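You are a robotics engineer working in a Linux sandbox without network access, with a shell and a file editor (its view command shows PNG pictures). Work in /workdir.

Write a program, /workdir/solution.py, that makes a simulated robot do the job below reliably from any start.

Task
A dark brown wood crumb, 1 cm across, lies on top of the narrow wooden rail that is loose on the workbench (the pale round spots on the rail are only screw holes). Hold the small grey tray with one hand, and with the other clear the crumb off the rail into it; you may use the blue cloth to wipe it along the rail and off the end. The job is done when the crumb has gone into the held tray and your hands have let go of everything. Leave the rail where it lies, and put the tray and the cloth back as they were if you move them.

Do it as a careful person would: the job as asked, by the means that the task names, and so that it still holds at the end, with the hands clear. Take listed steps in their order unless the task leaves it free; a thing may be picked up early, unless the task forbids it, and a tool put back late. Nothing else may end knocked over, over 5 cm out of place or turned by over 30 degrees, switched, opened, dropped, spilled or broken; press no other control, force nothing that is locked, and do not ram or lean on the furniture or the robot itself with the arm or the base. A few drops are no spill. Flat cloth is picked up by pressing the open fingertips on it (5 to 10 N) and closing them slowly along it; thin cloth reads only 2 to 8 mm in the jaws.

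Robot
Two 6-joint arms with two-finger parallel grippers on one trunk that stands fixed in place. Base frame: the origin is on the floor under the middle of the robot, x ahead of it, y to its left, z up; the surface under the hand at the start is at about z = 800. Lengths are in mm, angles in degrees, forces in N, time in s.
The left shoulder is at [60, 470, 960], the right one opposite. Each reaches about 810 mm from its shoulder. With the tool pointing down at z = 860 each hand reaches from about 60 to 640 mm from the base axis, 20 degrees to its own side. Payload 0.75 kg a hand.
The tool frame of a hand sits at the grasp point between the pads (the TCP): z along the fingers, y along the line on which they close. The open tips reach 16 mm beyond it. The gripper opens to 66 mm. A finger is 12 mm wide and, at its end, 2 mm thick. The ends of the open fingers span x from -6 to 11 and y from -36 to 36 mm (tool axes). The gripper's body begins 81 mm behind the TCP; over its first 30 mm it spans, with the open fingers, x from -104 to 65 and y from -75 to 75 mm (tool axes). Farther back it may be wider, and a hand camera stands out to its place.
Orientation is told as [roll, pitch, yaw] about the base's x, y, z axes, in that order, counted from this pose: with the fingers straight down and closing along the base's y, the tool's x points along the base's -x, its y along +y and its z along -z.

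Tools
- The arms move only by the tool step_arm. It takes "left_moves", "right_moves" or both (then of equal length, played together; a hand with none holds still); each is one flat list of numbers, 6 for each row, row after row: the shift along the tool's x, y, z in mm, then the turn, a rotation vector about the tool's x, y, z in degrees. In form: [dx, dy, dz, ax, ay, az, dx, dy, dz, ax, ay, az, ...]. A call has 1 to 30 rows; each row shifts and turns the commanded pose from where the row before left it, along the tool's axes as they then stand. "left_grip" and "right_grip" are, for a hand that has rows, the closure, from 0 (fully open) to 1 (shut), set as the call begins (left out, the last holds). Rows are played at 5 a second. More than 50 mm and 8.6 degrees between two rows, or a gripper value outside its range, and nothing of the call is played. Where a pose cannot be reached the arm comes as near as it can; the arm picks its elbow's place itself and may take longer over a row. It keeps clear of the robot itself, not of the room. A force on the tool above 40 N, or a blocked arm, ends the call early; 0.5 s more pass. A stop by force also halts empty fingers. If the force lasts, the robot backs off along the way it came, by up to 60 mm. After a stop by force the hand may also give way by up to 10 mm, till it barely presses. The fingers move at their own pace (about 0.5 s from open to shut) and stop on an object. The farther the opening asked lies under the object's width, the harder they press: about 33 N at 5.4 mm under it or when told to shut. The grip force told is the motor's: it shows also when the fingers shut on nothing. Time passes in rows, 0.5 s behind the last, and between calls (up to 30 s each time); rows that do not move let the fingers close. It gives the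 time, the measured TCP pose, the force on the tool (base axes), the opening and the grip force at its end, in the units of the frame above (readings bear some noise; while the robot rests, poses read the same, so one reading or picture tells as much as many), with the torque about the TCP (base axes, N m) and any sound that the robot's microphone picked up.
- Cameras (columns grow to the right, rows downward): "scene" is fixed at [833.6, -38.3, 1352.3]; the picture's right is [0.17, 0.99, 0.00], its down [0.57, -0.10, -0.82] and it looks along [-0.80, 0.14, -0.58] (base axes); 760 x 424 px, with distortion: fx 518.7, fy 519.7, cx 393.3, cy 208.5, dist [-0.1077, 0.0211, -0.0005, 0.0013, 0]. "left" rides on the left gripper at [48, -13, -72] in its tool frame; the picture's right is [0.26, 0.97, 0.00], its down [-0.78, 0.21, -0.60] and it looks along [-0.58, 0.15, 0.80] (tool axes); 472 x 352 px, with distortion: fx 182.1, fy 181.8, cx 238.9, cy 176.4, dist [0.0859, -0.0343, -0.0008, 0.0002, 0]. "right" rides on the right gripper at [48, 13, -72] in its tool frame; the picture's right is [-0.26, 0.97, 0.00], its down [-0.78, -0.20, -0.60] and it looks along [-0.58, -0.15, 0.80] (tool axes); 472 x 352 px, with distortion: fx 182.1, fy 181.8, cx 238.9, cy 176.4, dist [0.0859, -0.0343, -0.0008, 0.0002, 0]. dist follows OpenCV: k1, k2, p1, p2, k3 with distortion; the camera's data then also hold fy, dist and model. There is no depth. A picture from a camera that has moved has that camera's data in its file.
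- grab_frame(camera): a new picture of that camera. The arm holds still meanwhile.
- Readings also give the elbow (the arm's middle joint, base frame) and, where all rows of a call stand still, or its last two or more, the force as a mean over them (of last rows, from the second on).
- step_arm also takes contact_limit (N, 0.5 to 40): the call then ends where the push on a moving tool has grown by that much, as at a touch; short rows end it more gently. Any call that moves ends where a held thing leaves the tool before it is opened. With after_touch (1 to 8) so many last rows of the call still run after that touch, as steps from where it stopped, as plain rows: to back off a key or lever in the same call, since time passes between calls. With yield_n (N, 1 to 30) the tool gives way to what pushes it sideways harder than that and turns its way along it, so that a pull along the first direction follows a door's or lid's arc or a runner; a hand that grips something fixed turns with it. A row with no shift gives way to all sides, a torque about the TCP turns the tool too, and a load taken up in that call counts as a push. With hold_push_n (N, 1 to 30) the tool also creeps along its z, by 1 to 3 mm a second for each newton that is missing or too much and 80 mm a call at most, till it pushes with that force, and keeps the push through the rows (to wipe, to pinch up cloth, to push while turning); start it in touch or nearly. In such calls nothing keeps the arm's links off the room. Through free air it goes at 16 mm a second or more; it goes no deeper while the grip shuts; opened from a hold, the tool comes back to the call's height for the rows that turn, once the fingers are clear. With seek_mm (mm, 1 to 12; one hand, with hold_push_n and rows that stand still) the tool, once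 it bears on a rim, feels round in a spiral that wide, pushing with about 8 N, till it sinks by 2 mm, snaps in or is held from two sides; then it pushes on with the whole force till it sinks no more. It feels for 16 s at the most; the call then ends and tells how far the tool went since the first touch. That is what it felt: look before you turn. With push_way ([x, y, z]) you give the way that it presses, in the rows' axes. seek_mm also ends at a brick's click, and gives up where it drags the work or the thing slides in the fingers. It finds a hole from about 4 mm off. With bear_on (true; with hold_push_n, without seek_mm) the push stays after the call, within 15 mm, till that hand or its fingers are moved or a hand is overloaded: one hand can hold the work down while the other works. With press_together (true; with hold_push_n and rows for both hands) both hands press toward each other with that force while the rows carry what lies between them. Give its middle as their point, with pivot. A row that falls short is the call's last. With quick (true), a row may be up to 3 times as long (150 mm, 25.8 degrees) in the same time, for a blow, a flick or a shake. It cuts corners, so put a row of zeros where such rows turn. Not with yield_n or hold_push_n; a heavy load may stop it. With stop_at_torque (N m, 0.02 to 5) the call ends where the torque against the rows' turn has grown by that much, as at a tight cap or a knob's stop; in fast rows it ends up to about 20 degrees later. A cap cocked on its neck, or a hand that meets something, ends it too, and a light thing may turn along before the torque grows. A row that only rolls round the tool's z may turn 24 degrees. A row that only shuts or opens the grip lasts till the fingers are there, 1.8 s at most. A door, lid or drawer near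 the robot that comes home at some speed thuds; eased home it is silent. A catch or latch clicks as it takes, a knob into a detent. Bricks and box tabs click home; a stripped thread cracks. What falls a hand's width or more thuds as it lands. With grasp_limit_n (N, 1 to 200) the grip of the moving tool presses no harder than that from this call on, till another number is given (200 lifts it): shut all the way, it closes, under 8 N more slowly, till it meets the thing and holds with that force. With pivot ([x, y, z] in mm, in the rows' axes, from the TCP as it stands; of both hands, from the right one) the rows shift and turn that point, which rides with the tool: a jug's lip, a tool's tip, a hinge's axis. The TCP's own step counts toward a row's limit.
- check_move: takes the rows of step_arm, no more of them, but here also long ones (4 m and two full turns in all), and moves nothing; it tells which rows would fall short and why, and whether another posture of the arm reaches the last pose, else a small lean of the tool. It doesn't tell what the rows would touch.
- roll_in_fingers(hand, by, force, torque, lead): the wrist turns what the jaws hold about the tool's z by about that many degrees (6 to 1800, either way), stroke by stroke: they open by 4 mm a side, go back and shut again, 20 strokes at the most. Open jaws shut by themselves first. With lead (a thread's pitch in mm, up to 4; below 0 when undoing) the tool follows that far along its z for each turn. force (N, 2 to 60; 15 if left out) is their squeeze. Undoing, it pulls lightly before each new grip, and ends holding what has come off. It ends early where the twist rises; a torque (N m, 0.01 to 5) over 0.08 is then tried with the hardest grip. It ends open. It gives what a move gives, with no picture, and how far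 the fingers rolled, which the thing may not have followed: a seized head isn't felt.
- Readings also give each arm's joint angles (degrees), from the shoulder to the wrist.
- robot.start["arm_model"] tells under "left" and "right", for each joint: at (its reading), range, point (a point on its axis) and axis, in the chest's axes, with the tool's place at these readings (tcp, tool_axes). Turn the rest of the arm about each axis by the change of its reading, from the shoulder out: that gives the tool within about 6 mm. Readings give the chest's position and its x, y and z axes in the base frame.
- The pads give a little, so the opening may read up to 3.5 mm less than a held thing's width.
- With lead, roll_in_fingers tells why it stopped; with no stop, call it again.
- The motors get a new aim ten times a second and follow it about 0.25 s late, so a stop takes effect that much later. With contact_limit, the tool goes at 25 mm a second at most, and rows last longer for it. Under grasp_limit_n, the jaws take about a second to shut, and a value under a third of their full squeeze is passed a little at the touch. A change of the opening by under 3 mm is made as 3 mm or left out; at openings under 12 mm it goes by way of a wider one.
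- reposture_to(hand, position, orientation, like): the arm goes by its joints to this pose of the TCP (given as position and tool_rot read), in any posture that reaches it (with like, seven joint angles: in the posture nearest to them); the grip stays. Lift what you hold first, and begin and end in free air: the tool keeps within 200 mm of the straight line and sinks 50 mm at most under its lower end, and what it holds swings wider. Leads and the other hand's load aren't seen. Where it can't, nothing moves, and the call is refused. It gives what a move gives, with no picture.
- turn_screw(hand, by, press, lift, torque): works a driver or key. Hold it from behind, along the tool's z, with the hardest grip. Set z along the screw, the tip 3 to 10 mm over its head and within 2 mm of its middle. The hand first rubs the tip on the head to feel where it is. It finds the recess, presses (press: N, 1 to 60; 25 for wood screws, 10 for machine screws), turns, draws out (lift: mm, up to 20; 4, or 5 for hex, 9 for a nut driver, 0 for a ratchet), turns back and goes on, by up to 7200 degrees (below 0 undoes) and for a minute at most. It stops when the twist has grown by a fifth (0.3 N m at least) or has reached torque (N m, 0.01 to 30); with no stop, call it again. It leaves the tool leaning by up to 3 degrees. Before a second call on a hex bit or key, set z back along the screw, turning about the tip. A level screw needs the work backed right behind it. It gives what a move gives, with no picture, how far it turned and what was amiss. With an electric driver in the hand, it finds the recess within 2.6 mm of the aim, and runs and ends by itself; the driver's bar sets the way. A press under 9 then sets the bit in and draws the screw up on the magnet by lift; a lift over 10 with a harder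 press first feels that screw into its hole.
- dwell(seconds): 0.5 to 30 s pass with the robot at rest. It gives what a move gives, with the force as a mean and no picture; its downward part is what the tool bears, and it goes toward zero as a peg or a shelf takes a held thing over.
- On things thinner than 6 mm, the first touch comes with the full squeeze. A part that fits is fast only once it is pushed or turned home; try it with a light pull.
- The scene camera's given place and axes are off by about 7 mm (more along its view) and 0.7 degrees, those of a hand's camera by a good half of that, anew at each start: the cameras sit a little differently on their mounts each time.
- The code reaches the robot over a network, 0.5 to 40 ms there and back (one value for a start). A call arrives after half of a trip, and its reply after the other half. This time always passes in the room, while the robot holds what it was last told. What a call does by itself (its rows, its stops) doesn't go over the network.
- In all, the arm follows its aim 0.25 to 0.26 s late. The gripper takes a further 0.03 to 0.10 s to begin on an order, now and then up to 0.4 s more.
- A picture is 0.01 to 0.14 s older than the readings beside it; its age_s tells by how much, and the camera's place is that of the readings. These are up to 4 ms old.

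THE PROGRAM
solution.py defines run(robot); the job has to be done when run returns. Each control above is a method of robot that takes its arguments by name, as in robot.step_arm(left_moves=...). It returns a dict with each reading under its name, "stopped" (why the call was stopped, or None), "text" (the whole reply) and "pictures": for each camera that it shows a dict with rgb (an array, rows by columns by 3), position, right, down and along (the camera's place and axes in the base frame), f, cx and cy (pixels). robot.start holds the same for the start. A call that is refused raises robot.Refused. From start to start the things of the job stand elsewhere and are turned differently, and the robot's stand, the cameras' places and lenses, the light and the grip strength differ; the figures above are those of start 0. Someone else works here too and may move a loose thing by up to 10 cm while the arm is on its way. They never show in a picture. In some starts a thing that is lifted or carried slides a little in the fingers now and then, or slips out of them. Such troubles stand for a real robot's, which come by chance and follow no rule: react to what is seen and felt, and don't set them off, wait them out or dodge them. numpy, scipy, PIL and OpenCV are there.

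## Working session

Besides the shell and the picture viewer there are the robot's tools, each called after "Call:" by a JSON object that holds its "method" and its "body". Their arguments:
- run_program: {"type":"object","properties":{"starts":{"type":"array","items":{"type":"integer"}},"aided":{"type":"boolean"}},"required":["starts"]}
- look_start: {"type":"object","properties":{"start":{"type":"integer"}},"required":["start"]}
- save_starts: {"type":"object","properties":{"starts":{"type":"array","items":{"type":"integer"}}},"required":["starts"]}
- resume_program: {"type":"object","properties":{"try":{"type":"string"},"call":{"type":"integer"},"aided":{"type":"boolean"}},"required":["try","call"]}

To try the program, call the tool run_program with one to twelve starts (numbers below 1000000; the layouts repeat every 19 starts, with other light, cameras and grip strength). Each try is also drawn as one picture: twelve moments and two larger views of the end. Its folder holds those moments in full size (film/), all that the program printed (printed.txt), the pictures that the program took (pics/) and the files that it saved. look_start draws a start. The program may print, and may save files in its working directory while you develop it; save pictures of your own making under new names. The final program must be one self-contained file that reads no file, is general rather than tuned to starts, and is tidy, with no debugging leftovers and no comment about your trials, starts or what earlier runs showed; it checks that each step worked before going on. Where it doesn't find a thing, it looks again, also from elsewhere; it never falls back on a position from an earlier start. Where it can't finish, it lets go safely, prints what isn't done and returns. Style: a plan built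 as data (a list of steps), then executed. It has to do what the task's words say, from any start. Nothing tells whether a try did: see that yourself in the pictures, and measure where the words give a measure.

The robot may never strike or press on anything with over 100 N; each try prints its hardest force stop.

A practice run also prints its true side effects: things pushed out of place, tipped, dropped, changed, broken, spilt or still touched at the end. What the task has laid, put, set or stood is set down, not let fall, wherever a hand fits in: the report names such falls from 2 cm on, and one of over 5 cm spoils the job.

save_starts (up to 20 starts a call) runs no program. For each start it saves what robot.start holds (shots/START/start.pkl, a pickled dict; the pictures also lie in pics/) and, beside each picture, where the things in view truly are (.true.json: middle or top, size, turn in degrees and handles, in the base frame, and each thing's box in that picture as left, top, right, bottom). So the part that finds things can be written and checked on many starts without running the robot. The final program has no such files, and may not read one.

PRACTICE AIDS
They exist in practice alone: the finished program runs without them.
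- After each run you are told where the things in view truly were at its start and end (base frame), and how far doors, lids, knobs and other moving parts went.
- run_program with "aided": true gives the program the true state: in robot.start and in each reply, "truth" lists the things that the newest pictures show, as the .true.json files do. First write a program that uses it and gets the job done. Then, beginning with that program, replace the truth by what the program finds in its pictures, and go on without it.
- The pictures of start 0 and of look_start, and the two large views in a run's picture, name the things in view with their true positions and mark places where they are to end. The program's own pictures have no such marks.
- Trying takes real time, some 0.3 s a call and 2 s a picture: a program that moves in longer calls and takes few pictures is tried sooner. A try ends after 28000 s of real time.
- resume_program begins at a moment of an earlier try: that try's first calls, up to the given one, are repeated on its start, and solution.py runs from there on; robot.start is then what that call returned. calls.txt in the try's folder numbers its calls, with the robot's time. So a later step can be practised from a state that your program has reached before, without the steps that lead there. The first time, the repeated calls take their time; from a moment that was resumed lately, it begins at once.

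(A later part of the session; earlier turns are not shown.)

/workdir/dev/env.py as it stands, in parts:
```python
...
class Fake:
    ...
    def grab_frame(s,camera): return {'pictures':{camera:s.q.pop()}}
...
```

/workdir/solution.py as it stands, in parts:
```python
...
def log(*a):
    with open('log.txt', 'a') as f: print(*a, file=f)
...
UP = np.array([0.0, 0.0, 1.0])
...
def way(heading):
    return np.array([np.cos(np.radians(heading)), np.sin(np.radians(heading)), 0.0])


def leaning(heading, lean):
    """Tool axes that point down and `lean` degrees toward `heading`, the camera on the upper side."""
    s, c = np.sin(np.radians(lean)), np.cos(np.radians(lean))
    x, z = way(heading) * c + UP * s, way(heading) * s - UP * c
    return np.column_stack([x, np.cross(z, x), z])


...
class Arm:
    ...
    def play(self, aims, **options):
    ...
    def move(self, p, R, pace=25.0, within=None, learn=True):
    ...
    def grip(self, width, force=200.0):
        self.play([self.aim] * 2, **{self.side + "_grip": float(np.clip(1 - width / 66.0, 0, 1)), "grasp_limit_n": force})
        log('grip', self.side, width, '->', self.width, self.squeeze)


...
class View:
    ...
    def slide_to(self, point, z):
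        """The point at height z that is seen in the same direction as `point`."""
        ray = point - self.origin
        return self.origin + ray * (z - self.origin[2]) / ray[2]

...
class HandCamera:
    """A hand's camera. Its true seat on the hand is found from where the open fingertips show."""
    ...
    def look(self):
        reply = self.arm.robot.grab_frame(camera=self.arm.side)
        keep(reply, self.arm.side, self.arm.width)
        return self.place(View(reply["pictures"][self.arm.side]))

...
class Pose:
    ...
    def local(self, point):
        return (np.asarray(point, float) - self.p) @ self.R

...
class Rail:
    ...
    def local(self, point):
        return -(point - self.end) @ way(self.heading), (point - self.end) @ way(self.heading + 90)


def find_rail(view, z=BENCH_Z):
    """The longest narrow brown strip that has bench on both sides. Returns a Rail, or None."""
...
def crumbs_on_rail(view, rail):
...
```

```bash
cd /workdir; cat dev/p2_camera.py dev/t_pinch.py
```

```text
# ---------------------------------------------------------------- pictures

def sample(image, pixels):
    grid = np.asarray(pixels, np.float32)
    shape = grid.shape[:-1]
    grid = grid.reshape(-1, shape[-1], 2)
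    out = cv2.remap(np.asarray(image, np.float32), grid[..., 0], grid[..., 1], cv2.INTER_LINEAR, borderMode=cv2.BORDER_REPLICATE)
    return out.reshape(shape + image.shape[2:])


def plane_grid(centre, heading, along, across):
    """Points of a level grid: columns run along `heading`, rows across it."""
    return centre + along[None, :, None] * way(heading) + across[:, None, None] * way(heading + 90)


class View:
    """One picture with its camera's place, and its pixels sorted by colour relative to the bench."""

    def __init__(self, picture):
        self.rgb = np.asarray(picture["rgb"], np.float32)
        self.K = np.array([[picture["f"], 0, picture["cx"]], [0, picture.get("fy", picture["f"]), picture["cy"]], [0, 0, 1.0]])
        self.dist = np.array(picture.get("dist", np.zeros(5)), float)
        self.origin = np.array(picture["position"], float)
        self.axes = Rotation.from_matrix(np.array([picture[k] for k in ("right", "down", "along")], float)).as_matrix()
        self.free = np.ones(self.rgb.shape[:2], np.uint8)
        self.sort_colours()

    def sort_colours(self):
        logs = np.log(cv2.GaussianBlur(self.rgb, (0, 0), 1.0) + 6.0)
        tones = np.dstack([logs[..., 2] - logs[..., 0], logs[..., 0] + logs[..., 2] - 2 * logs[..., 1], logs.mean(2)])
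        spots = self.project(plane_grid(np.array([430.0, 0.0, BENCH_Z]), 0, np.arange(-200, 200, 5.0), np.arange(-500, 400, 5.0)))
        seen = sample(tones, spots)[self.inside(spots)]
        if len(seen) < 200:
            seen = tones[::4, ::4].reshape(-1, 3)
        seen = seen[seen[:, 2] > np.percentile(seen[:, 2], 95) - 0.6]
        seen = seen[seen[:, 0] < np.percentile(seen[:, 0], 5) + 0.35]
        self.bench_tone = np.median(seen[seen[:, 1] < np.percentile(seen[:, 1], 20) + 0.06], 0)
        self.blue, self.red, self.light = np.moveaxis(tones - self.bench_tone, 2, 0)
        red = cv2.GaussianBlur(self.red, (0, 0), 1.0)
        self.bench = (red < 0.05) & (self.blue < 0.28) & (self.light > -0.9)
        self.brown = (red >= 0.05) & (self.blue < 0.22) & (self.light < 0.1)
        self.grey = (self.blue > 0.28) & (self.blue < 0.95) & (self.light > -0.75)

    def project(self, points):
        local = (np.asarray(points, float) - self.origin) @ self.axes.T
        depth = np.maximum(local[..., 2], 1e-3)
        x, y = local[..., 0] / depth, local[..., 1] / depth
        k1, k2, p1, p2, k3 = self.dist
        r2 = x * x + y * y
        gain = 1 + r2 * (k1 + r2 * (k2 + r2 * k3))
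        u = self.K[0, 0] * (x * gain + 2 * p1 * x * y + p2 * (r2 + 2 * x * x)) + self.K[0, 2]
        v = self.K[1, 1] * (y * gain + p1 * (r2 + 2 * y * y) + 2 * p2 * x * y) + self.K[1, 2]
        return np.where((r2 < 3.2)[..., None], np.stack([u, v], -1), -1000.0)

    def slide_to(self, point, z):
        """The point at height z that is seen in the same direction as `point`."""
        ray = point - self.origin
        return self.origin + ray * (z - self.origin[2]) / ray[2]

    def inside(self, pixels):
        h, w = self.rgb.shape[:2]
        return (pixels[..., 0] > 2) & (pixels[..., 0] < w - 3) & (pixels[..., 1] > 2) & (pixels[..., 1] < h - 3)

    def shows(self, pixels):
        return self.inside(pixels) & (sample(self.free, pixels) > 0.99)

    def edges(self, signal, pixels, normals, reach):
        """Where `signal` drops most steeply along each normal, and by how much."""
        steps = np.arange(-reach, reach + 0.01, 0.25)
        line = pixels[:, None] + normals[:, None] * steps[None, :, None]
        drop = sample(signal, line - normals[:, None]) - sample(signal, line + normals[:, None])
        best = drop.argmax(1)
        rows = np.arange(len(pixels))
        return line[rows, best], np.where((best > 0) & (best < len(steps) - 1), drop[rows, best], 0.0)


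def outward_normals(pixels, ahead):
    tangents = ahead - pixels
    tangents /= np.maximum(np.linalg.norm(tangents, axis=-1, keepdims=True), 1e-9)
    return np.stack([-tangents[..., 1], tangents[..., 0]], -1)


class HandCamera:
    """A hand's camera. Its true seat on the hand is found from where the open fingertips show."""

    OUTLINE = np.array([[12.5, 9.2, -18.0], [8.4, 2.7, 0.0], [8.4, 0.0, 0.0], [-1.2, 0.0, 0.0], [-5.2, 0.0, -22.0]])
    PARTS = ([((-1.7, 9.0), (-0.3, 3.2), 0.5), ((-11.0, 21.5), (-0.5, 21.0), -52.0)],
             [((-11.0, 22.0), (-0.5, 22.0), -52.0), ((-13.0, 31.0), (-0.5, 23.0), -60.0), ((-18.0, 34.0), (-0.5, 28.0), -88.0)])

    def __init__(self, arm):
        self.arm = arm
        first = View(arm.robot.start["pictures"][arm.side])
        self.mount_p, self.mount_R = arm.R.T @ (first.origin - arm.p), first.axes @ arm.R
        self.shift = np.zeros(3)
        self.open_views = []
        self.place(first)

    def look(self):
        reply = self.arm.robot.grab_frame(camera=self.arm.side)
        keep(reply, self.arm.side, self.arm.width)
        return self.place(View(reply["pictures"][self.arm.side]))

    def place(self, view):
        view.tool_R = view.axes.T @ self.mount_R
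        view.tip = view.origin - view.tool_R @ self.mount_p
        view.width = self.arm.width
        if view.width > 60 and len(self.open_views) < 4:
            self.open_views.append(view)
            self.calibrate()
        view.origin = view.tip + view.tool_R @ (self.mount_p + self.shift)
        for side in (-1, 1):
            for part in self.PARTS:
                corners = np.array([[x, side * (y + view.width / 2), z] for xs, ys, z in part for x in xs for y in ys])
                mix = np.linspace(0, 1, 25)[:, None, None, None]
                pixels = view.project(view.tip + (corners[:, None] * mix + corners[None] * (1 - mix)).reshape(-1, 3) @ view.tool_R.T)
                cv2.fillConvexPoly(view.free, cv2.convexHull(pixels[pixels[:, 0] > -999].round().astype(np.int32)), 0)
        view.free = cv2.erode(view.free, np.ones((3, 3), np.uint8))
        return view

    def outline(self, view, shift):
        points, ahead = [], []
        for side in (-1, 1):
            for i, n in ((0, 8), (2, 5), (3, 8)):
                a, b = (self.OUTLINE[i:i + 2] + [0, view.width / 2, 0]) * [1, side, 1]
                points.append(a + (b - a) * ((np.arange(n) + 0.7) / (n + 0.4))[:, None])
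                ahead.append(points[-1] + (b - a) * side * 0.01)
        pixels, ahead = (view.project(view.origin + (np.vstack(P) - self.mount_p - shift[..., None, :]) @ view.tool_R.T) for P in (points, ahead))
        return pixels, outward_normals(pixels, ahead)

    def calibrate(self):
        back = self.mount_p / np.linalg.norm(self.mount_p)
        up = np.cross([0, 1, 0], back)
        across = np.arange(-11, 11.1, 1.0)
        shifts = np.stack(np.meshgrid(across, across, np.arange(-9, 9.1, 2.25)), -1).reshape(-1, 3) @ np.array([up, np.cross(back, up), back])
        score = 0
        for view in self.open_views:
            pixels, normals = self.outline(view, shifts)
            score = score + np.clip(sample(view.light, pixels + 2 * normals) - sample(view.light, pixels - 2 * normals), -0.3, 0.5).mean(1)
        shift = shifts[score.argmax()]
        for _ in range(2):
            found = []
            for view in self.open_views:
                pixels, normals = self.outline(view, shift)
                found.append((view, normals) + view.edges(-np.exp(view.light), pixels, normals, 3.0))

            def misses(x):
                return np.concatenate([((self.outline(v, x)[0] - e) * n).sum(1)[s > 0.08] for v, n, e, s in found] + [x / 6.0])

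            shift = least_squares(misses, shift, loss="soft_l1", f_scale=0.5).x
        self.shift = shift

def run(robot):
    rng = np.random.default_rng(int(abs(robot.start['right_position'][0]) * 10))
    L, A = Arm(robot, 'left'), Arm(robot, 'right')
    cam = HandCamera(A)
    L.move([320, 300, 1060], leaning(-120, 10))
    A.move([330, -220, 1030], leaning(-80, 0))
    R = leaning(8, 18)
    PAD = np.array([1.5, 0, 0])
    for trial in range(4):
        A.grip(66)
        A.move([380, -130, 1000], R)
        v = cam.look(); rail = find_rail(v); cs = crumbs_on_rail(v, rail)
        log('far', [(round(c, 2), np.array(rail.local(p))) for c, p in cs]); c = cs[0][1]
        R = leaning(rail.heading - 82, 18)
        A.grip(26)
        for up, back in ((60, 28), (16, 0)):
            A.move(c - R @ PAD + UP * (up - 2.5) - way(8) * back, R, pace=20, within=2)
            v = cam.look(); r = find_rail(v) or rail; cs = crumbs_on_rail(v, r)
            log('near', [(round(k, 2), np.array(r.local(p))) for k, p in cs], 'moved', cs[0][1] - c); c = cs[0][1]
        z = 838 + 9
        A.move(v.slide_to(c, z + 2.5) - UP * 2.5 - R @ PAD, R, pace=4, within=1.2)
        while z > 822:
            z -= 2.5
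            A.move(v.slide_to(c, z + 2.5) - UP * 2.5 - R @ PAD, R, pace=4, learn=False)
            if A.p[2] - z > 3.5: break
        log('touch at', A.p)
        v = cam.look(); zb = A.p[2] - 38; r = find_rail(v, zb) or rail; cs = crumbs_on_rail(v, r)
        log('touch', [(round(k, 2), (p - v.tip) @ v.tool_R) for k, p in cs])
        A.grip(0, [6, 12, 3, 30][trial]); A.play([A.aim] * 3); log('w', A.width, A.squeeze, A.p)
        cam.look()
        p0 = A.p.copy()
        A.move(p0 + UP * 25, R, pace=6); log('w', A.width, A.squeeze)
        cam.look()
        if A.width < 1.5: continue
        back, across = r.local(A.p)
        goal = p0 + way(rail.heading) * (back - rng.uniform(15, 220)) + way(rail.heading + 90) * (rng.uniform(-7, 7) - across)
        A.move(goal + UP * 25, R, pace=12); log('w', A.width, A.squeeze)
        A.move(goal + UP * 3, R, pace=5, within=1.5)
        A.grip(20); cam.look()
        A.move(goal + UP * 50, R, pace=8)
```

```bash
cd /workdir; cat dev/p3_vision.py dev/env.py
```

```text
# ---------------------------------------------------------------- finding things

class Pose:
    """The tray's place: the middle of its underside, and its axes (long side, short side, up)."""

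    def __init__(self, p, R):
        self.p, self.R = np.array(p, float), np.array(R, float)

    def at(self, local):
        return self.p + np.asarray(local, float) @ self.R.T

    def local(self, point):
        return (np.asarray(point, float) - self.p) @ self.R

    @property
    def heading(self):
        return np.degrees(np.arctan2(self.R[1, 0], self.R[0, 0]))


def tray_ring():
    """Points round the tray's rim, counter-clockwise from above, and the outward direction at each."""
    points, outward = [], []
    half = TRAY[:2] / 2 - TRAY_CORNER
    for k, corner in enumerate(((1, 1), (-1, 1), (-1, -1), (1, -1))):
        centre = np.r_[half * corner, 0.0]
        for angle in 90 * k + np.array([20, 45, 70]):
            points.append(centre + TRAY_CORNER * way(angle))
            outward.append(way(angle))
        for run in np.arange(1.0, 2 * half[k % 2], 5.0):
            points.append(centre + TRAY_CORNER * way(90 * k + 90) + run * way(90 * k + 180))
            outward.append(way(90 * k + 90))
    return np.array(points), np.array(outward)


def tray_silhouette(view, pose):
    points, outward = tray_ring()
    rim, foot = points + UP * (TRAY[2] - 0.5), points - outward * TRAY_FLARE + UP * 1.5
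    wall_seen = ((pose.local(view.origin) - rim) * (outward * TRAY[2] - UP * TRAY_FLARE)).sum(1) > 0
    return np.where(wall_seen[:, None], foot, rim), np.cross(UP, outward)


def fit_tray(view, guess, slack):
    """Fit the tray's outline to the picture. Returns the pose and the share of the outline that matched.

    `slack` is how far (mm) the guess may be off. Height and tilt are free too, since a hand's
    readings are off by some degrees."""
    gain = np.exp(view.bench_tone[0])
    signal = cv2.GaussianBlur(view.rgb[..., 2] - gain * view.rgb[..., 0], (0, 0), 0.8) / np.exp(view.bench_tone[2])
    signal = np.where(view.blue > 1.0, 0.0, np.clip(signal, 0.0, 0.4))
    scale = view.K[0, 0] / np.linalg.norm(guess.p - view.origin)

    def moved(x):
        return Pose(guess.p + x[:3], turn(x[3:]) @ guess.R)

    x, share = np.zeros(6), 0.0
    for reach in (max(slack * scale, 4.0), max(slack * scale / 2, 3.0), 3.0, 2.5):
        pose = moved(x)
        points, tangents = tray_silhouette(view, pose)
        pixels = view.project(pose.at(points))
        normals = outward_normals(pixels, view.project(pose.at(points + 0.1 * tangents)))
        found, strength = view.edges(signal, pixels, normals, reach)
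        shown = view.shows(pixels + 2 * normals) & view.shows(pixels - 2 * normals)
        use = shown & view.shows(found) & (strength > 0.04)
        if use.sum() < 15:
            return guess, 0.0

        def misses(x):
            off = ((view.project(moved(x).at(points[use])) - found[use]) * normals[use]).sum(1)
            return np.r_[off, x / [20.0, 20.0, 6.0, 2.5, 2.5, 20.0] * 0.5]

        fit = least_squares(misses, x, loss="cauchy", f_scale=reach / 4, x_scale=[2, 2, 2, 1, 1, 1])
        x, share = fit.x, (np.abs(fit.fun[:-6]) < 1.3).sum() / max(shown.sum(), 0.5 * len(points))
    return moved(x), share


def find_tray(view, z=BENCH_Z):
    """Search the whole bench for the tray. Returns its pose, or None."""
    cell = 4.0
    grid = plane_grid(np.array([0.0, 0.0, z + TRAY[2] * 0.6]), 0, np.arange(120, 760, cell), np.arange(-400, 560, cell))
    pixels = view.project(grid)
    shown = view.shows(pixels)
    grey, bench = sample(view.grey, pixels) * shown, sample(view.bench, pixels) * shown
    span = np.arange(-26, 27) * cell
    best = np.full(grey.shape, -1.0), np.zeros(grey.shape)
    for heading in range(0, 180, 6):
        spots = plane_grid(np.zeros(3), -heading, span, span)
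        beyond = np.maximum(np.abs(spots[..., 0]) - TRAY[0] / 2, np.abs(spots[..., 1]) - TRAY[1] / 2)
        inner, ring = beyond < 0, (beyond > 6) & (beyond < 24)
        score = (cv2.filter2D(grey - bench, -1, inner / inner.sum(), borderType=cv2.BORDER_CONSTANT)
                 + cv2.filter2D(0.5 * bench - 1.5 * grey, -1, ring / ring.sum(), borderType=cv2.BORDER_CONSTANT))
        best = np.maximum(best[0], score), np.where(score > best[0], heading, best[1])
    peak = np.unravel_index(best[0].argmax(), grey.shape)
    if best[0][peak] < 0.6:
        return None
    pose, share = fit_tray(view, Pose(np.r_[grid[peak][:2], z], turn(UP * best[1][peak])), 14.0)
    log('find_tray', round(best[0][peak], 2), round(share, 2), pose.p, round(pose.heading, 1))
    return pose if share > 0.55 else None


class Rail:
    """The rail's top: a point on its middle line (the left end, if `end_seen`) and the heading to that end."""

    def __init__(self, end, heading, end_seen):
        self.end, self.heading, self.end_seen = end, heading, end_seen

    def at(self, back, across=0.0, up=0.0):
        return self.end - way(self.heading) * back + way(self.heading + 90) * across + UP * up

    def local(self, point):
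        return -(point - self.end) @ way(self.heading), (point - self.end) @ way(self.heading + 90)


def find_rail(view, z=BENCH_Z):
    """The longest narrow brown strip that has bench on both sides. Returns a Rail, or None."""
    cell = 1.5
    grid = plane_grid(np.array([0.0, 0.0, z + RAIL[2] / 2]), 0, np.arange(220, 700, cell), np.arange(-700, 320, cell))
    pixels = view.project(grid)
    shown = view.shows(pixels)
    brown = ((sample(view.brown, pixels) > 0.5) & shown).astype(np.uint8)
    brown = cv2.morphologyEx(brown, cv2.MORPH_OPEN, np.ones((4, 4), np.uint8))
    brown = cv2.morphologyEx(brown, cv2.MORPH_CLOSE, np.ones((13, 5), np.uint8))
    count, labels, stats, _ = cv2.connectedComponentsWithStats(brown)
    best, rail = 0.0, None
    for label in np.flatnonzero(stats[1:, cv2.CC_STAT_AREA] * cell ** 2 > 700) + 1:
        spots = grid[labels == label]
        centre = spots.mean(0)
        axis = np.linalg.eigh(np.cov(spots[:, :2].T))[1][:, 1]
        heading = np.degrees(np.arctan2(axis[1], axis[0])) % 180
        strip = measure_strip(view, centre, heading, np.ptp(spots @ way(heading)) / 2 + 40)
        if strip and strip[0] > best:
            best, rail = strip
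    return rail


def measure_strip(view, centre, heading, half_length):
    """Straighten a brown strip by its two edges and find its left end. Returns (length, Rail), or None."""
    along, across = np.arange(-half_length, half_length, 1.0), np.arange(-55, 55.1, 0.5)
    for _ in range(2):
        pixels = view.project(plane_grid(centre, heading, along, across))
        shown = view.shows(pixels)
        brown, bench = sample(view.brown, pixels) * shown, sample(view.bench, pixels) * shown
        flank = np.r_[np.ones(14), np.zeros(15)][:, None] / 14
        rises, falls = (cv2.filter2D(bench, -1, k) * cv2.filter2D(brown, -1, k[::-1].copy()) for k in (flank, flank[::-1].copy()))
        low, high = across[rises[:130].argmax(0)], across[90 + falls[90:].argmax(0)]
        good = (rises[:130].max(0) > 0.5) & (falls[90:].max(0) > 0.5) & (high - low > 22) & (high - low < 80)
        if good.sum() < 20:
            return None
        slope, offset = least_squares(lambda x: x[0] * along[good] + x[1] - (low + high)[good] / 2, [0.0, 0.0], loss="cauchy").x
        centre, heading = centre + way(heading + 90) * offset, heading + np.degrees(np.arctan(slope))
    core = np.abs(across) < 9
    seen = shown[core].mean(0) > 0.5
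    wood = ndimage.binary_opening(seen & (brown[core].sum(0) > 0.5 * shown[core].sum(0)), np.ones(3))
    if not wood.any():
        return None
    last = np.flatnonzero(wood)[-1]
    beyond = slice(last + 2, last + 9)
    end_seen = last + 9 < len(along) and seen[beyond].all() and (sample(view.light, pixels)[core][:, beyond].mean() > -0.7)
    end = centre + way(heading) * (along[last] + 0.5)
    face_seen = (view.origin - end) @ way(heading) > 0
    edge = view.slide_to(end, end[2] + (-RAIL[2] / 2 if face_seen else RAIL[2] / 2))
    end = end + way(heading) * ((edge - end) @ way(heading)) + UP * RAIL[2] / 2
    return good.sum(), Rail(end, heading, bool(end_seen))


def dark_spots(view, grid, cell, ground, allowed):
    """Crumb-sized spots on a level grid that are darker than the `ground` round them.

    Returns (contrast, point) pairs, the best first."""
    pixels = view.project(grid)
    shown = view.shows(pixels) & ground
    light = sample(np.log(view.rgb.mean(2) + 6.0), pixels)
    weight = cv2.GaussianBlur(shown.astype(np.float32), (0, 0), 1.4 / cell)
    smooth = cv2.GaussianBlur(light * shown, (0, 0), 1.4 / cell) / np.maximum(weight, 1e-3)
    rows, columns = np.indices(light.shape)
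    around = []
    for angle in range(0, 360, 30):
        spot = np.stack([columns, rows], -1) + way(angle)[:2] * 8.0 / cell
        around.append(np.where(sample(weight, spot) > 0.5, sample(smooth, spot), np.inf))
    lengthwise = np.minimum(around[0], around[6])
    count = np.isfinite(around).sum(0)
    level = np.minimum(np.take_along_axis(np.sort(around, 0), (count // 4)[None], 0)[0], lengthwise + 0.03)
    contrast = np.where(allowed & (weight > 0.7) & (count >= 6) & np.isfinite(lengthwise), level - smooth, 0.0)
    peaks = np.argwhere((contrast == ndimage.maximum_filter(contrast, int(14 / cell))) & (contrast > 0.03))
    spots = []
    for r, c in sorted(peaks, key=lambda rc: -contrast[tuple(rc)])[:4]:
        near = np.hypot(rows - r, columns - c) * cell < 5.5
        mass = np.clip(smooth[r, c] + 0.6 * contrast[r, c] - smooth, 0, None) * near * shown
        spots.append((float(contrast[r, c]), (grid * mass[..., None]).sum((0, 1)) / mass.sum()))
    return spots


def crumbs_on_rail(view, rail):
    cell = 0.7
    along, across = np.arange(-RAIL[0], 60, cell), np.arange(-30, 30, cell)
    along = along[view.inside(view.project(plane_grid(rail.end, rail.heading, along, np.zeros(1)))[0])]
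    if len(along) < 40:
        return []
    grid = plane_grid(rail.at(0, 0, CRUMB_HEIGHT / 2), rail.heading, along, across)

    def within(margin):
        return (np.abs(across) < RAIL[1] / 2 - margin)[:, None] & (along < (-margin if rail.end_seen else 60))[None]

    return dark_spots(view, grid, cell, within(0.5), within(3.0) & (sample(view.blue, view.project(grid)) < 0.25))
import sys, glob, json, os
for f in ('p0_debug','p1_motion','p2_camera','p3_vision'): exec(open(f'/workdir/dev/{f}.py').read())
def start_view(s, side):
    d=pickle.load(open(f'/workdir/shots/{s}/start.pkl','rb'))
    v=View(d['pictures'][side])
    if side=='scene': return v,None,None
    R=Rotation.from_euler('xyz',d[side+'_tool_rot'],degrees=True).as_matrix()@np.diag([-1.,1,-1])
    return v,np.array(d[side+'_position'])+R@TIP,R
def truth(s):
    T={}
    for c in ['scene','left','right']:
        for t in json.load(open(f'/workdir/shots/{s}/pics/000_{c}.true.json'))['things']: T[t['name']]=t
    return T
def tile(ims,cols,path='/tmp/a.png'):
    h=max(i.shape[0] for i in ims); w=max(i.shape[1] for i in ims)
    W=np.zeros((h*((len(ims)+cols-1)//cols),w*cols,3),np.uint8)
    for k,i in enumerate(ims):
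        if i.ndim==2: i=np.dstack([i]*3)
        W[h*(k//cols):h*(k//cols)+i.shape[0],w*(k%cols):w*(k%cols)+i.shape[1]]=np.clip(i,0,255)
    cv2.imwrite(path,W[...,::-1])

def log(*a): LOG.append(a)
LOG=[]
def keep(*a): pass
class Fake:
    def __init__(s,start): s.start=start; s.q=[]
    def grab_frame(s,camera): return {'pictures':{camera:s.q.pop()}}
def rig(s):
    rb=Fake(pickle.load(open(f'/workdir/shots/{s}/start.pkl','rb')))
    return {h:HandCamera(Arm(rb,h)) for h in('left','right')}
def feed(cam,d):
    cam.arm.robot.q.append(d['pic']); cam.arm.width=d['width']; return cam.look()
def show(v,pts=(),sc=1,crop=None,mask=True):
    im=cv2.resize(np.clip(v.rgb*1.3,0,255),None,fx=sc,fy=sc,interpolation=cv2.INTER_CUBIC).clip(0,255).astype(np.uint8)
    if mask: cv2.drawContours(im,cv2.findContours(cv2.resize(v.free,None,fx=sc,fy=sc,interpolation=0),cv2.RETR_LIST,cv2.CHAIN_APPROX_NONE)[0],-1,(0,255,255),1)
    for P,col,r in pts:
        for u in v.project(np.atleast_2d(P)):
            cv2.circle(im,tuple(np.round(((u+.5)*sc-.5)*16).astype(int).tolist()),max(r*16,8),col,1,cv2.LINE_AA,4)
    if crop: im=im[int(crop[1]*sc):int(crop[3]*sc),int(crop[0]*sc):int(crop[2]*sc)]
    return im
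```

```bash
cd /workdir; grep -v '^move' runs/005_start4/log.txt | cut -c1-200; cat dev/mp.py; ls runs/005_start3
```

```text
grip right 66 -> 66.0 0.1
LOOK 1 right  ('screw', [286.0, 102.0, 816.0], 39.0, 0) ('bung ', [420.0, -30.0, 840.0], 90.0, 0)
far [(0.44, array([56. ,  1.6])), (0.1, array([6.4, 6.9])), (0.08, array([92.9,  9.8])), (0.08, array([175.9, -11.5]))]
grip right 26 -> 26.1 0.0
LOOK 2 right  ('screw', [286.0, 102.0, 816.0], 39.0, 0) ('bung ', [420.0, -30.0, 840.0], 90.0, 0)
near [(0.29, array([52.3,  1.6])), (0.08, array([96.1, -2.6])), (0.08, array([4.8, 7. ])), (0.07, array([86.5, 10.3]))] moved [-7.3 -8.2 -0. ]
LOOK 3 right  ('screw', [286.0, 102.0, 816.0], 39.0, 0) ('bung ', [420.0, -30.0, 840.0], 90.0, 0)
near [(0.23, array([51.7,  0.1])), (0.07, array([36.4,  1.9])), (0.06, array([ 22.4, -11.5])), (0.06, array([ 6. , -5.5]))] moved [ 2.6 -2.  -0. ]
touch at [416.2 -26.9 837.6]
LOOK 4 right  ('screw', [286.0, 102.0, 816.0], 39.0, 0) ('bung ', [420.0, -30.0, 840.0], 90.0, 0)
touch [(0.34, array([ 2.1,  1.5, -2.3])), (0.08, array([ 4.1, -9.5, -1.6])), (0.05, array([ 17.3, -30.2,   2.9])), (0.05, array([  7.7, -32.5,  -0.2]))]
grip right 0 -> 6.9 18.9
w 6.9 18.7 [415.2 -24.3 837.2]
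LOOK 5 right  ('screw', [286.0, 102.0, 816.0], 39.0, 0) ('bung ', [420.0, -26.0, 840.0], 89.0, 0)
w 6.6 18.8
LOOK 6 right  ('screw', [286.0, 102.0, 816.0], 39.0, 0) ('bung ', [419.0, -27.0, 866.0], 88.0, 1)
w 6.6 18.3
grip right 20 -> 19.8 0.1
LOOK 7 right  ('screw', [286.0, 102.0, 816.0], 39.0, 0) ('bung ', [417.0, -44.0, 840.0], 88.0, 0)
grip right 66 -> 65.7 0.1
LOOK 8 right  ('screw', [286.0, 102.0, 816.0], 39.0, 0) ('bung ', [417.0, -44.0, 840.0], 88.0, 0)
far [(0.35, array([69.8,  3.8])), (0.11, array([6.5, 7. ])), (0.08, array([103.3,  -3.9])), (0.07, array([93. ,  9.3]))]
grip right 26 -> 25.7 0.0
LOOK 9 right  ('screw', [286.0, 102.0, 816.0], 39.0, 0) ('bung ', [417.0, -44.0, 840.0], 88.0, 0)
near [(0.26, array([65.1,  4.1])), (0.08, array([86.7, 10.5])), (0.07, array([192.3,  10. ])), (0.07, array([96.1, -2.7]))] moved [-6.1 -7.6 -0. ]
LOOK 10 right  ('screw', [286.0, 102.0, 816.0], 39.0, 0) ('bung ', [417.0, -44.0, 840.0], 88.0, 0)
near [(0.27, array([66. ,  2.2])), (0.07, array([ 43.6, -11.7])), (0.06, array([5.3, 5.1])), (0.06, array([113.6, -10.5]))] moved [ 2.8 -2.1 -0. ]
touch at [415.3 -39.9 837.6]
LOOK 11 right  ('screw', [286.0, 102.0, 816.0], 39.0, 0) ('bung ', [417.0, -44.0, 840.0], 88.0, 0)
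touch [(0.27, array([ 1.6,  4.3, -2.5])), (0.09, array([ 19.7, -37.2,   3.8])), (0.08, array([ 5.1, -7. , -1.3])), (0.06, array([ 17.3, -15.6,   2.9]))]
grip right 0 -> 6.9 23.6
w 6.9 23.3 [414.2 -37.6 836.9]
LOOK 12 right  ('screw', [286.0, 102.0, 816.0], 39.0, 0) ('bung ', [416.0, -40.0, 842.0], 92.0, 9)
w 6.9 23.2
LOOK 13 right  ('screw', [286.0, 102.0, 816.0], 39.0, 0) ('bung ', [416.0, -40.0, 866.0], 91.0, 10)
w 6.3 21.9
grip right 20 -> 20.5 0.1
LOOK 14 right  ('screw', [286.0, 102.0, 816.0], 39.0, 0) ('bung ', [370.0, -99.0, 802.0], 93.0, 0)
grip right 66 -> 66.0 0.0
LOOK 15 right  ('screw', [286.0, 102.0, 816.0], 39.0, 0)
far [(0.08, array([7.2, 6.9])), (0.07, array([ 46. , -11.5])), (0.07, array([176.4, -11.1])), (0.06, array([103.6,  -4.1]))]
grip right 26 -> 26.1 0.1
LOOK 16 right  ('screw', [286.0, 102.0, 816.0], 39.0, 0)
near [(0.07, array([142.6,  -6.6])), (0.07, array([83.2, 10.4])), (0.06, array([92.1, -6.7])), (0.06, array([ 5.4, -4.9]))] moved [  -7.5 -146.2    0. ]
LOOK 17 right  ('screw', [286.0, 102.0, 816.0], 39.0, 0) ('bung ', [370.0, -99.0, 802.0], 93.0, 0)
near [(0.15, array([8.3, 6.2])), (0.13, array([133.2,   0.6])), (0.12, array([122.3,  -1.1])), (0.11, array([156.5,   1.3]))] moved [ 10.3 139.2  -0. ]
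touch at [424.7  31.5 835.7]
LOOK 18 right  ('screw', [286.0, 102.0, 816.0], 39.0, 0)
touch [(0.61, array([ 4.3, 10.1, -4.1])), (0.6, array([-1.7, 10.1, -6.1])), (0.22, array([ 5.7, 34.2, -3.8])), (0.07, array([ 5.3, 52. , -4. ]))]
grip right 0 -> 0.0 22.8
w 0.0 22.9 [422.3  33.7 832.4]
LOOK 19 right  ('screw', [286.0, 102.0, 816.0], 39.0, 0) ('bung ', [370.0, -99.0, 802.0], 93.0, 0)
w 0.0 22.6
LOOK 20 right  ('screw', [286.0, 102.0, 816.0], 39.0, 0) ('bung ', [370.0, -99.0, 802.0], 93.0, 0)
grip right 66 -> 65.7 0.2
LOOK 21 right  ('screw', [286.0, 102.0, 816.0], 39.0, 0)
far [(0.1, array([6.3, 7. ])), (0.09, array([93.2,  9.4])), (0.08, array([176.1, -11. ])), (0.07, array([103. ,  -3.7]))]
grip right 26 -> 25.7 0.1
LOOK 22 right  ('screw', [286.0, 102.0, 816.0], 39.0, 0)
near [(0.08, array([82.2, 10. ])), (0.07, array([121. ,  -7.8])), (0.06, array([143.5,  -7.4])), (0.06, array([92. , -7.5]))] moved [-20.2 -84.8   0. ]
LOOK 23 right  ('screw', [286.0, 102.0, 816.0], 39.0, 0)
near [(0.08, array([6.4, 6.8])), (0.08, array([163.9,  -8.1])), (0.07, array([ 8.3, -4.4])), (0.07, array([182.7,  -7.3]))] moved [16.9 72.   0. ]
touch at [416.8  22.4 835.6]
LOOK 24 right  ('screw', [286.0, 102.0, 816.0], 39.0, 0)
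touch [(0.2, array([ 6.8,  6.9, -3.2])), (0.17, array([ 9.4, 24.1, -2.4])), (0.06, array([ 5.6, 66.1, -3.6])), (0.06, array([ 5.4, 86. , -3.7]))]
grip right 0 -> 0.0 26.1
w 0.0 25.1 [416.8  23.8 836.6]
LOOK 25 right  ('screw', [286.0, 102.0, 816.0], 39.0, 0) ('bung ', [370.0, -99.0, 802.0], 93.0, 0)
w 0.0 25.0
LOOK 26 right  ('screw', [286.0, 102.0, 816.0], 39.0, 0)
import sys, pickle, cv2, numpy as np
out, cols, sc = sys.argv[1], int(sys.argv[2]), float(sys.argv[3])
ims=[]
for f in sys.argv[4:]:
    im=pickle.load(open(f,'rb'))['pic']['rgb']
    im=cv2.resize(im,None,fx=sc,fy=sc,interpolation=cv2.INTER_AREA if sc<1 else cv2.INTER_CUBIC).copy()
    cv2.putText(im,'/'.join(f.split('/')[-2:])[:-4],(3,12),0,0.4,(255,255,0),1); ims.append(im)
h=max(i.shape[0] for i in ims); w=max(i.shape[1] for i in ims)
W=np.zeros((h*((len(ims)+cols-1)//cols),w*cols,3),np.uint8)
for k,i in enumerate(ims): W[h*(k//cols):h*(k//cols)+i.shape[0],w*(k%cols):w*(k%cols)+i.shape[1]]=i
cv2.imwrite(out,W[...,::-1])
calls.txt
film
film.png
log.txt
pics
printed.txt
solution.py
v001_right.pkl
v002_right.pkl
v003_right.pkl
v004_right.pkl
v005_right.pkl
v006_right.pkl
v007_right.pkl
v008_right.pkl
v009_right.pkl
v010_right.pkl
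v011_right.pkl
v012_right.pkl
v013_right.pkl
v014_right.pkl
v015_right.pkl
v016_right.pkl
v017_right.pkl
v018_right.pkl
v019_right.pkl
v020_right.pkl
v021_right.pkl
v022_right.pkl
v023_right.pkl
v024_right.pkl
v025_right.pkl
v026_right.pkl
```

```bash
cd /workdir; sed -n '/LOOK 11/,/LOOK 15/p' runs/005_start4/log.txt | cut -c1-220; cat > /tmp/c.py <<'E'
import pickle,cv2,numpy as np
ims=[]
for s in (3,4):
  for k in (4,5,6,11,12,13):
    d=pickle.load(open(f'/workdir/runs/005_start{s}/v{k:03d}_right.pkl','rb'))
    im=d['pic']['rgb'][140:260,140:270]
    im=cv2.resize(np.clip(im*1.6,0,255).astype(np.uint8),None,fx=2.2,fy=2.2,interpolation=cv2.INTER_CUBIC)
    cv2.putText(im,f'{s}/{k}',(3,12),0,0.4,(255,255,0),1); ims.append(im)
cv2.imwrite('/tmp/a.png',np.vstack([np.hstack(ims[:6]),np.hstack(ims[6:])])[...,::-1])
E
python3 /tmp/c.py
```

```text
LOOK 11 right  ('screw', [286.0, 102.0, 816.0], 39.0, 0) ('bung ', [417.0, -44.0, 840.0], 88.0, 0)
touch [(0.27, array([ 1.6,  4.3, -2.5])), (0.09, array([ 19.7, -37.2,   3.8])), (0.08, array([ 5.1, -7. , -1.3])), (0.06, array([ 17.3, -15.6,   2.9]))]
grip right 0 -> 6.9 23.6
w 6.9 23.3 [414.2 -37.6 836.9]
LOOK 12 right  ('screw', [286.0, 102.0, 816.0], 39.0, 0) ('bung ', [416.0, -40.0, 842.0], 92.0, 9)
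move right [414.2 -37.6 861.9] err [ 0.4 -0.1 -0.9] rot [-0.1 -0.1 -0.2] q [  56.   38.   70.  -17.   62. -120.] off [-0.1  0.4 -0.4  0.1  0.3 -0.2] F [-0.8, -0.9, -9.7]
w 6.9 23.2
LOOK 13 right  ('screw', [286.0, 102.0, 816.0], 39.0, 0) ('bung ', [416.0, -40.0, 866.0], 91.0, 10)
move right [ 407.1 -104.5  861.9] err [ 1.9  1.9 -0.7] rot [0.  0.  0.2] q [  52.   28.   89.  -17.   53. -122.] off [-0.1  0.1  0.   0.   0.2  0. ] F [12.8, 18.1, -2.3]
w 6.3 21.9
move right [ 407.1 -104.5  839.9] err [0.7 0.8 2.6] [ 0.2 -0.7 -0.2] rot [-0.3 -0.1  0.1] q [  52.   29.   91.  -18.   50. -120.] off [-0.1  0.2  0.1  0.2  0.1  0.1] F [0.5, -0.3, 4.1]
grip right 20 -> 20.5 0.1
LOOK 14 right  ('screw', [286.0, 102.0, 816.0], 39.0, 0) ('bung ', [370.0, -99.0, 802.0], 93.0, 0)
move right [ 407.1 -104.5  886.9] err [-2.9  0.6 -2.3] rot [ 0.1  0.5 -0.3] q [  52.   25.   88.  -16.   57. -122.] off [-0.2  0.2 -0.  -0.1  0.1 -0.1] F [-0.7, -0.8, -10.2]
grip right 66 -> 66.0 0.0
move right [ 380. -130. 1000.] err [-0.6 -0.3 -0.6] rot [0.1 0.3 0.1] q [  53.   13.   84.  -14.   72. -127.] off [-0.1  0.2 -0.1 -0.3  0.1  0. ] F [1.5, 0.1, -8.1]
LOOK 15 right  ('screw', [286.0, 102.0, 816.0], 39.0, 0)
```

View /tmp/a.png

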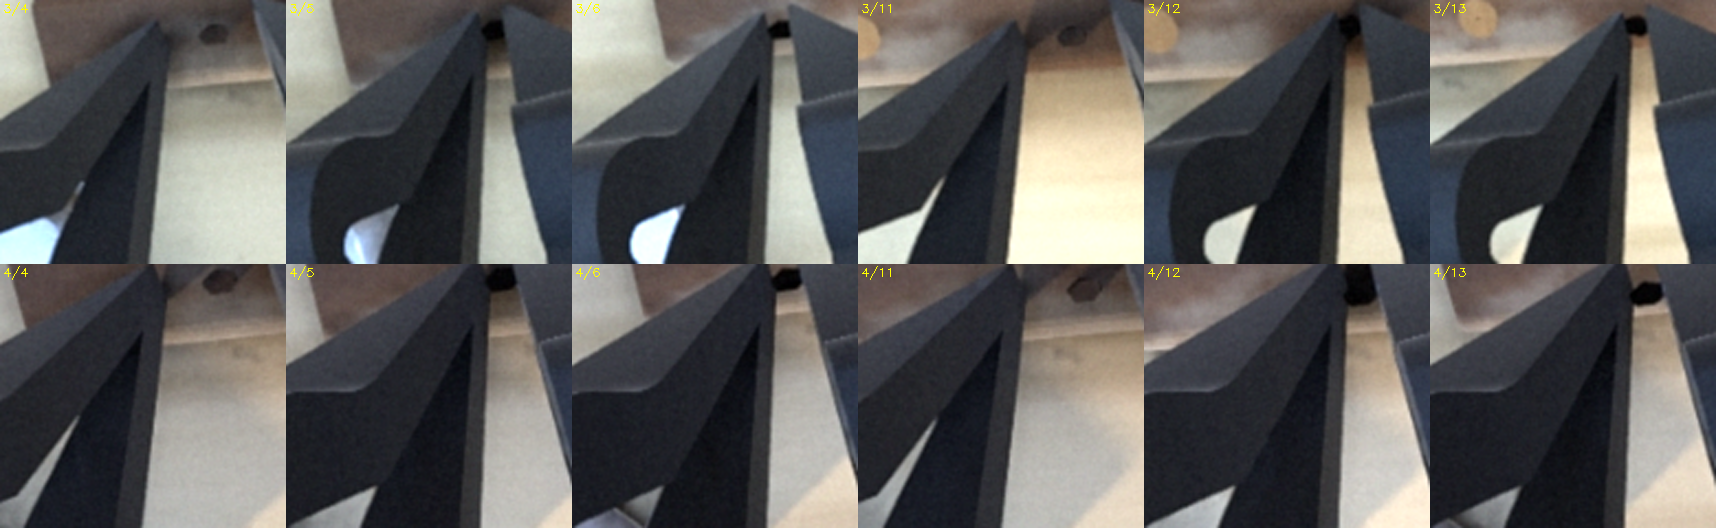

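```bash
cd /workdir
cat > dev/t_pinch2.py <<'E'

def crumb_truth(robot):
    for cam in ('right', 'scene'):
        r = robot.grab_frame(camera=cam)
        for t in r.get('truth') or []:
            if t['name'] == 'bung chip':
                return np.array(t['centre']), t['yaw'], t['tilt']

def run(robot):
    rng = np.random.default_rng(int(abs(robot.start['right_position'][0]) * 10))
    L, A = Arm(robot, 'left'), Arm(robot, 'right')
    cam = HandCamera(A)
    L.move([320, 300, 1060], leaning(-120, 10))
    if HEAD < 45:
        A.move([330, -220, 1030], leaning(-80, 0))
    R = leaning(HEAD, 18)
    PAD = np.array([1.5, 0, 0])
    A.move([380, -130, 1000] if HEAD < 45 else [420, -90, 980], R)
    v = cam.look(); rail = find_rail(v); cs = crumbs_on_rail(v, rail)
    log('far', [(round(c, 2), np.array(rail.local(p))) for c, p in cs]); c = cs[0][1]
    for trial in range(5):
        R = leaning(rail.heading - 90 + HEAD, 18)
        A.grip(22)
        for up, back in ((60, 28), (16, 0)):
            A.move(c - R @ PAD + UP * (up - 2.5) - way(HEAD) * back, R, pace=20, within=2)
            v = cam.look(); r = find_rail(v) or rail; cs = crumbs_on_rail(v, r)
            log('near', [(round(k, 2), np.array(r.local(p))) for k, p in cs], 'moved', cs[0][1] - c); c = cs[0][1]
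            if cs[0][0] < 0.15: 
                log('RES lost'); return
            if up == 60: far = r
        z = 838 + 9
        A.move(v.slide_to(c, z + 2.5) - UP * 2.5 - R @ PAD, R, pace=4, within=1.2)
        while z > 822:
            z -= 2.5
            A.move(v.slide_to(c, z + 2.5) - UP * 2.5 - R @ PAD, R, pace=4, learn=False)
            if A.p[2] - z > 3.0: break
        log('touch at', A.p)
        v = cam.look(); zb = A.p[2] - 38; r = find_rail(v, zb) or rail; cs = crumbs_on_rail(v, r)
        seen = (cs[0][1] - v.tip) @ v.tool_R
        t0 = crumb_truth(robot)
        steps = []
        for w in (8.0, 7.0, 6.0, 5.0, 4.0, 3.0):
            A.grip(w); A.play([A.aim] * 2); steps.append((w, A.width, A.squeeze))
            if A.squeeze > 4: break
        t1 = crumb_truth(robot)
        log('RES', trial, 'seen', seen, 'steps', steps, t0, t1)
        p0 = A.p.copy()
        A.move(p0 + UP * 12, R, pace=4)
        w1 = A.width, A.squeeze
        across = r.local(A.p + R @ PAD)[1]
        goal = p0 + way(far.heading) * (-70 if trial % 2 == 0 else 70) - way(rail.heading + 90) * across
        A.move(goal + UP * 12, R, pace=8)
        w2 = A.width, A.squeeze
        robot.dwell(seconds=6); A.play([A.aim])
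        w3 = A.width, A.squeeze
        t2 = crumb_truth(robot)
        A.move(goal + UP * 5, R, pace=4, within=1.5)
        A.move(goal + UP * 1, R, pace=2, learn=False)
        A.grip(20); t3 = crumb_truth(robot)
        log('RES   held', w1, w2, w3, t2, 'released', t3)
        c = A.p + R @ PAD; c[2] = 840.5
        A.move(goal + UP * 30, R, pace=6)
E
(cat dev/p[0-3]*.py; echo "HEAD = 8"; cat dev/t_pinch2.py) > solution.py
```

```text
(no output)
```

Call:
{"method": "run_program", "body": {"starts": [3,4,6], "aided": true}}

```text
start 3: the program ran to its end; ended at 197 s after 182 calls; force stops 0; side effects: none; picture: runs/006_start3/film.png
truly, at the start (base frame, mm): screw tray middle [345.0, 69.0, 816.0], turned 6.0 degrees; bung chip middle [470.0, -30.0, 840.0], turned 90.0 degrees; aft toe rail middle [470.0, -300.0, 819.0], turned 90.0 degrees; microfibre cloth middle [499.0, 401.0, 803.0], its own corners [[686.0, 256.0, 804.0], [643.0, 577.0, 803.0], [323.0, 540.0, 804.0], [365.0, 220.0, 803.0]], 100% lying open; spare pack release button middle [523.0, -390.0, 825.0], slid to -0.0 (shut 0.0, open 4.0); flat pry bar middle [675.0, -131.0, 812.0], turned 90.0 degrees; battery pack middle [580.0, -390.0, 822.0], turned 180.0 degrees; toe rail screw middle [738.0, 293.0, 807.0], turned 90.0 degrees; toe rail screw middle [738.0, 62.0, 807.0], turned 90.0 degrees
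truly, at the end (base frame, mm): screw tray middle [345.0, 69.0, 816.0], turned 6.0 degrees; bung chip middle [463.0, -76.0, 840.0], turned 6.0 degrees; aft toe rail middle [470.0, -300.0, 819.0], turned 90.0 degrees; flat pry bar middle [675.0, -131.0, 812.0], turned 90.0 degrees; toe rail screw middle [738.0, 62.0, 807.0], turned 90.0 degrees; battery pack middle [580.0, -390.0, 822.0], turned 180.0 degrees; microfibre cloth middle [499.0, 401.0, 803.0], its own corners [[686.0, 256.0, 804.0], [643.0, 577.0, 803.0], [323.0, 540.0, 804.0], [365.0, 220.0, 803.0]], 100% lying open; long screwdriver middle [795.0, 19.0, 813.0], turned -92.0 degrees; forward toe rail middle [738.0, -352.0, 819.0], turned 90.0 degrees
truly, parts that move: spare pack release button slides from 0 (shut) to 4 (open) mm: -0 at the start, -0 to -0 on the way, -0 at the end

start 4: the program ran to its end; ended at 58 s after 51 calls; force stops 0; side effects: none; picture: runs/006_start4/film.png
truly, at the start (base frame, mm): screw tray middle [286.0, 102.0, 816.0], turned 39.0 degrees; bung chip middle [420.0, -30.0, 840.0], turned 90.0 degrees; aft toe rail middle [420.0, -300.0, 819.0], turned 90.0 degrees; flat pry bar middle [625.0, -131.0, 812.0], turned 90.0 degrees; spare pack release button middle [473.0, -390.0, 825.0], slid to -0.0 (shut 0.0, open 4.0); microfibre cloth middle [449.0, 401.0, 803.0], its own corners [[636.0, 256.0, 804.0], [593.0, 577.0, 803.0], [272.0, 540.0, 804.0], [315.0, 220.0, 803.0]], 100% lying open; toe rail screw middle [688.0, 62.0, 807.0], turned 90.0 degrees; battery pack middle [530.0, -390.0, 822.0], turned -180.0 degrees
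truly, at the end (base frame, mm): screw tray middle [286.0, 102.0, 816.0], turned 39.0 degrees; bung chip middle [401.0, -13.0, 802.0], turned 97.0 degrees; aft toe rail middle [420.0, -300.0, 819.0], turned 90.0 degrees; flat pry bar middle [625.0, -131.0, 812.0], turned 90.0 degrees; spare pack release button middle [473.0, -390.0, 825.0], slid to -0.0 (shut 0.0, open 4.0); microfibre cloth middle [449.0, 401.0, 803.0], its own corners [[636.0, 256.0, 804.0], [593.0, 577.0, 803.0], [272.0, 540.0, 804.0], [315.0, 220.0, 803.0]], 100% lying open; battery pack middle [530.0, -390.0, 822.0], turned -180.0 degrees; toe rail screw middle [688.0, 62.0, 807.0], turned 90.0 degrees; forward toe rail middle [688.0, -352.0, 819.0], turned 90.0 degrees; long screwdriver middle [745.0, 19.0, 813.0], turned -92.0 degrees
truly, parts that move: spare pack release button slides from 0 (shut) to 4 (open) mm: -0 at the start, -0 to -0 on the way, -0 at the end

start 6: the program ran to its end; ended at 186 s after 170 calls; force stops 0; side effects: none; picture: runs/006_start6/film.png
truly, at the start (base frame, mm): screw tray middle [567.0, 106.0, 816.0], turned -83.0 degrees; bung chip middle [470.0, -30.0, 840.0], turned 90.0 degrees; aft toe rail middle [470.0, -300.0, 819.0], turned 90.0 degrees; microfibre cloth middle [499.0, 401.0, 803.0], its own corners [[686.0, 256.0, 804.0], [643.0, 577.0, 803.0], [323.0, 540.0, 804.0], [365.0, 220.0, 803.0]], 100% lying open; flat pry bar middle [675.0, -131.0, 812.0], turned 90.0 degrees; spare pack release button middle [523.0, -390.0, 825.0], slid to -0.0 (shut 0.0, open 4.0); battery pack middle [580.0, -390.0, 822.0], turned 180.0 degrees
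truly, at the end (base frame, mm): screw tray middle [567.0, 106.0, 816.0], turned -83.0 degrees; bung chip middle [467.0, -88.0, 840.0], turned 89.0 degrees; aft toe rail middle [470.0, -300.0, 819.0], turned 90.0 degrees; flat pry bar middle [675.0, -131.0, 812.0], turned 90.0 degrees; spare pack release button middle [523.0, -390.0, 825.0], slid to -0.0 (shut 0.0, open 4.0); toe rail screw middle [738.0, 62.0, 807.0], turned 90.0 degrees; battery pack middle [580.0, -390.0, 822.0], turned 180.0 degrees; microfibre cloth middle [499.0, 401.0, 803.0], its own corners [[686.0, 256.0, 804.0], [643.0, 577.0, 803.0], [323.0, 540.0, 804.0], [365.0, 220.0, 803.0]], 100% lying open; forward toe rail middle [738.0, -352.0, 819.0], turned 90.0 degrees; long screwdriver middle [795.0, 19.0, 813.0], turned -92.0 degrees; rubber mallet middle [845.0, -390.0, 825.0], turned 93.0 degrees
truly, parts that move: spare pack release button slides from 0 (shut) to 4 (open) mm: -0 at the start, -0 to -0 on the way, -0 at the end
```

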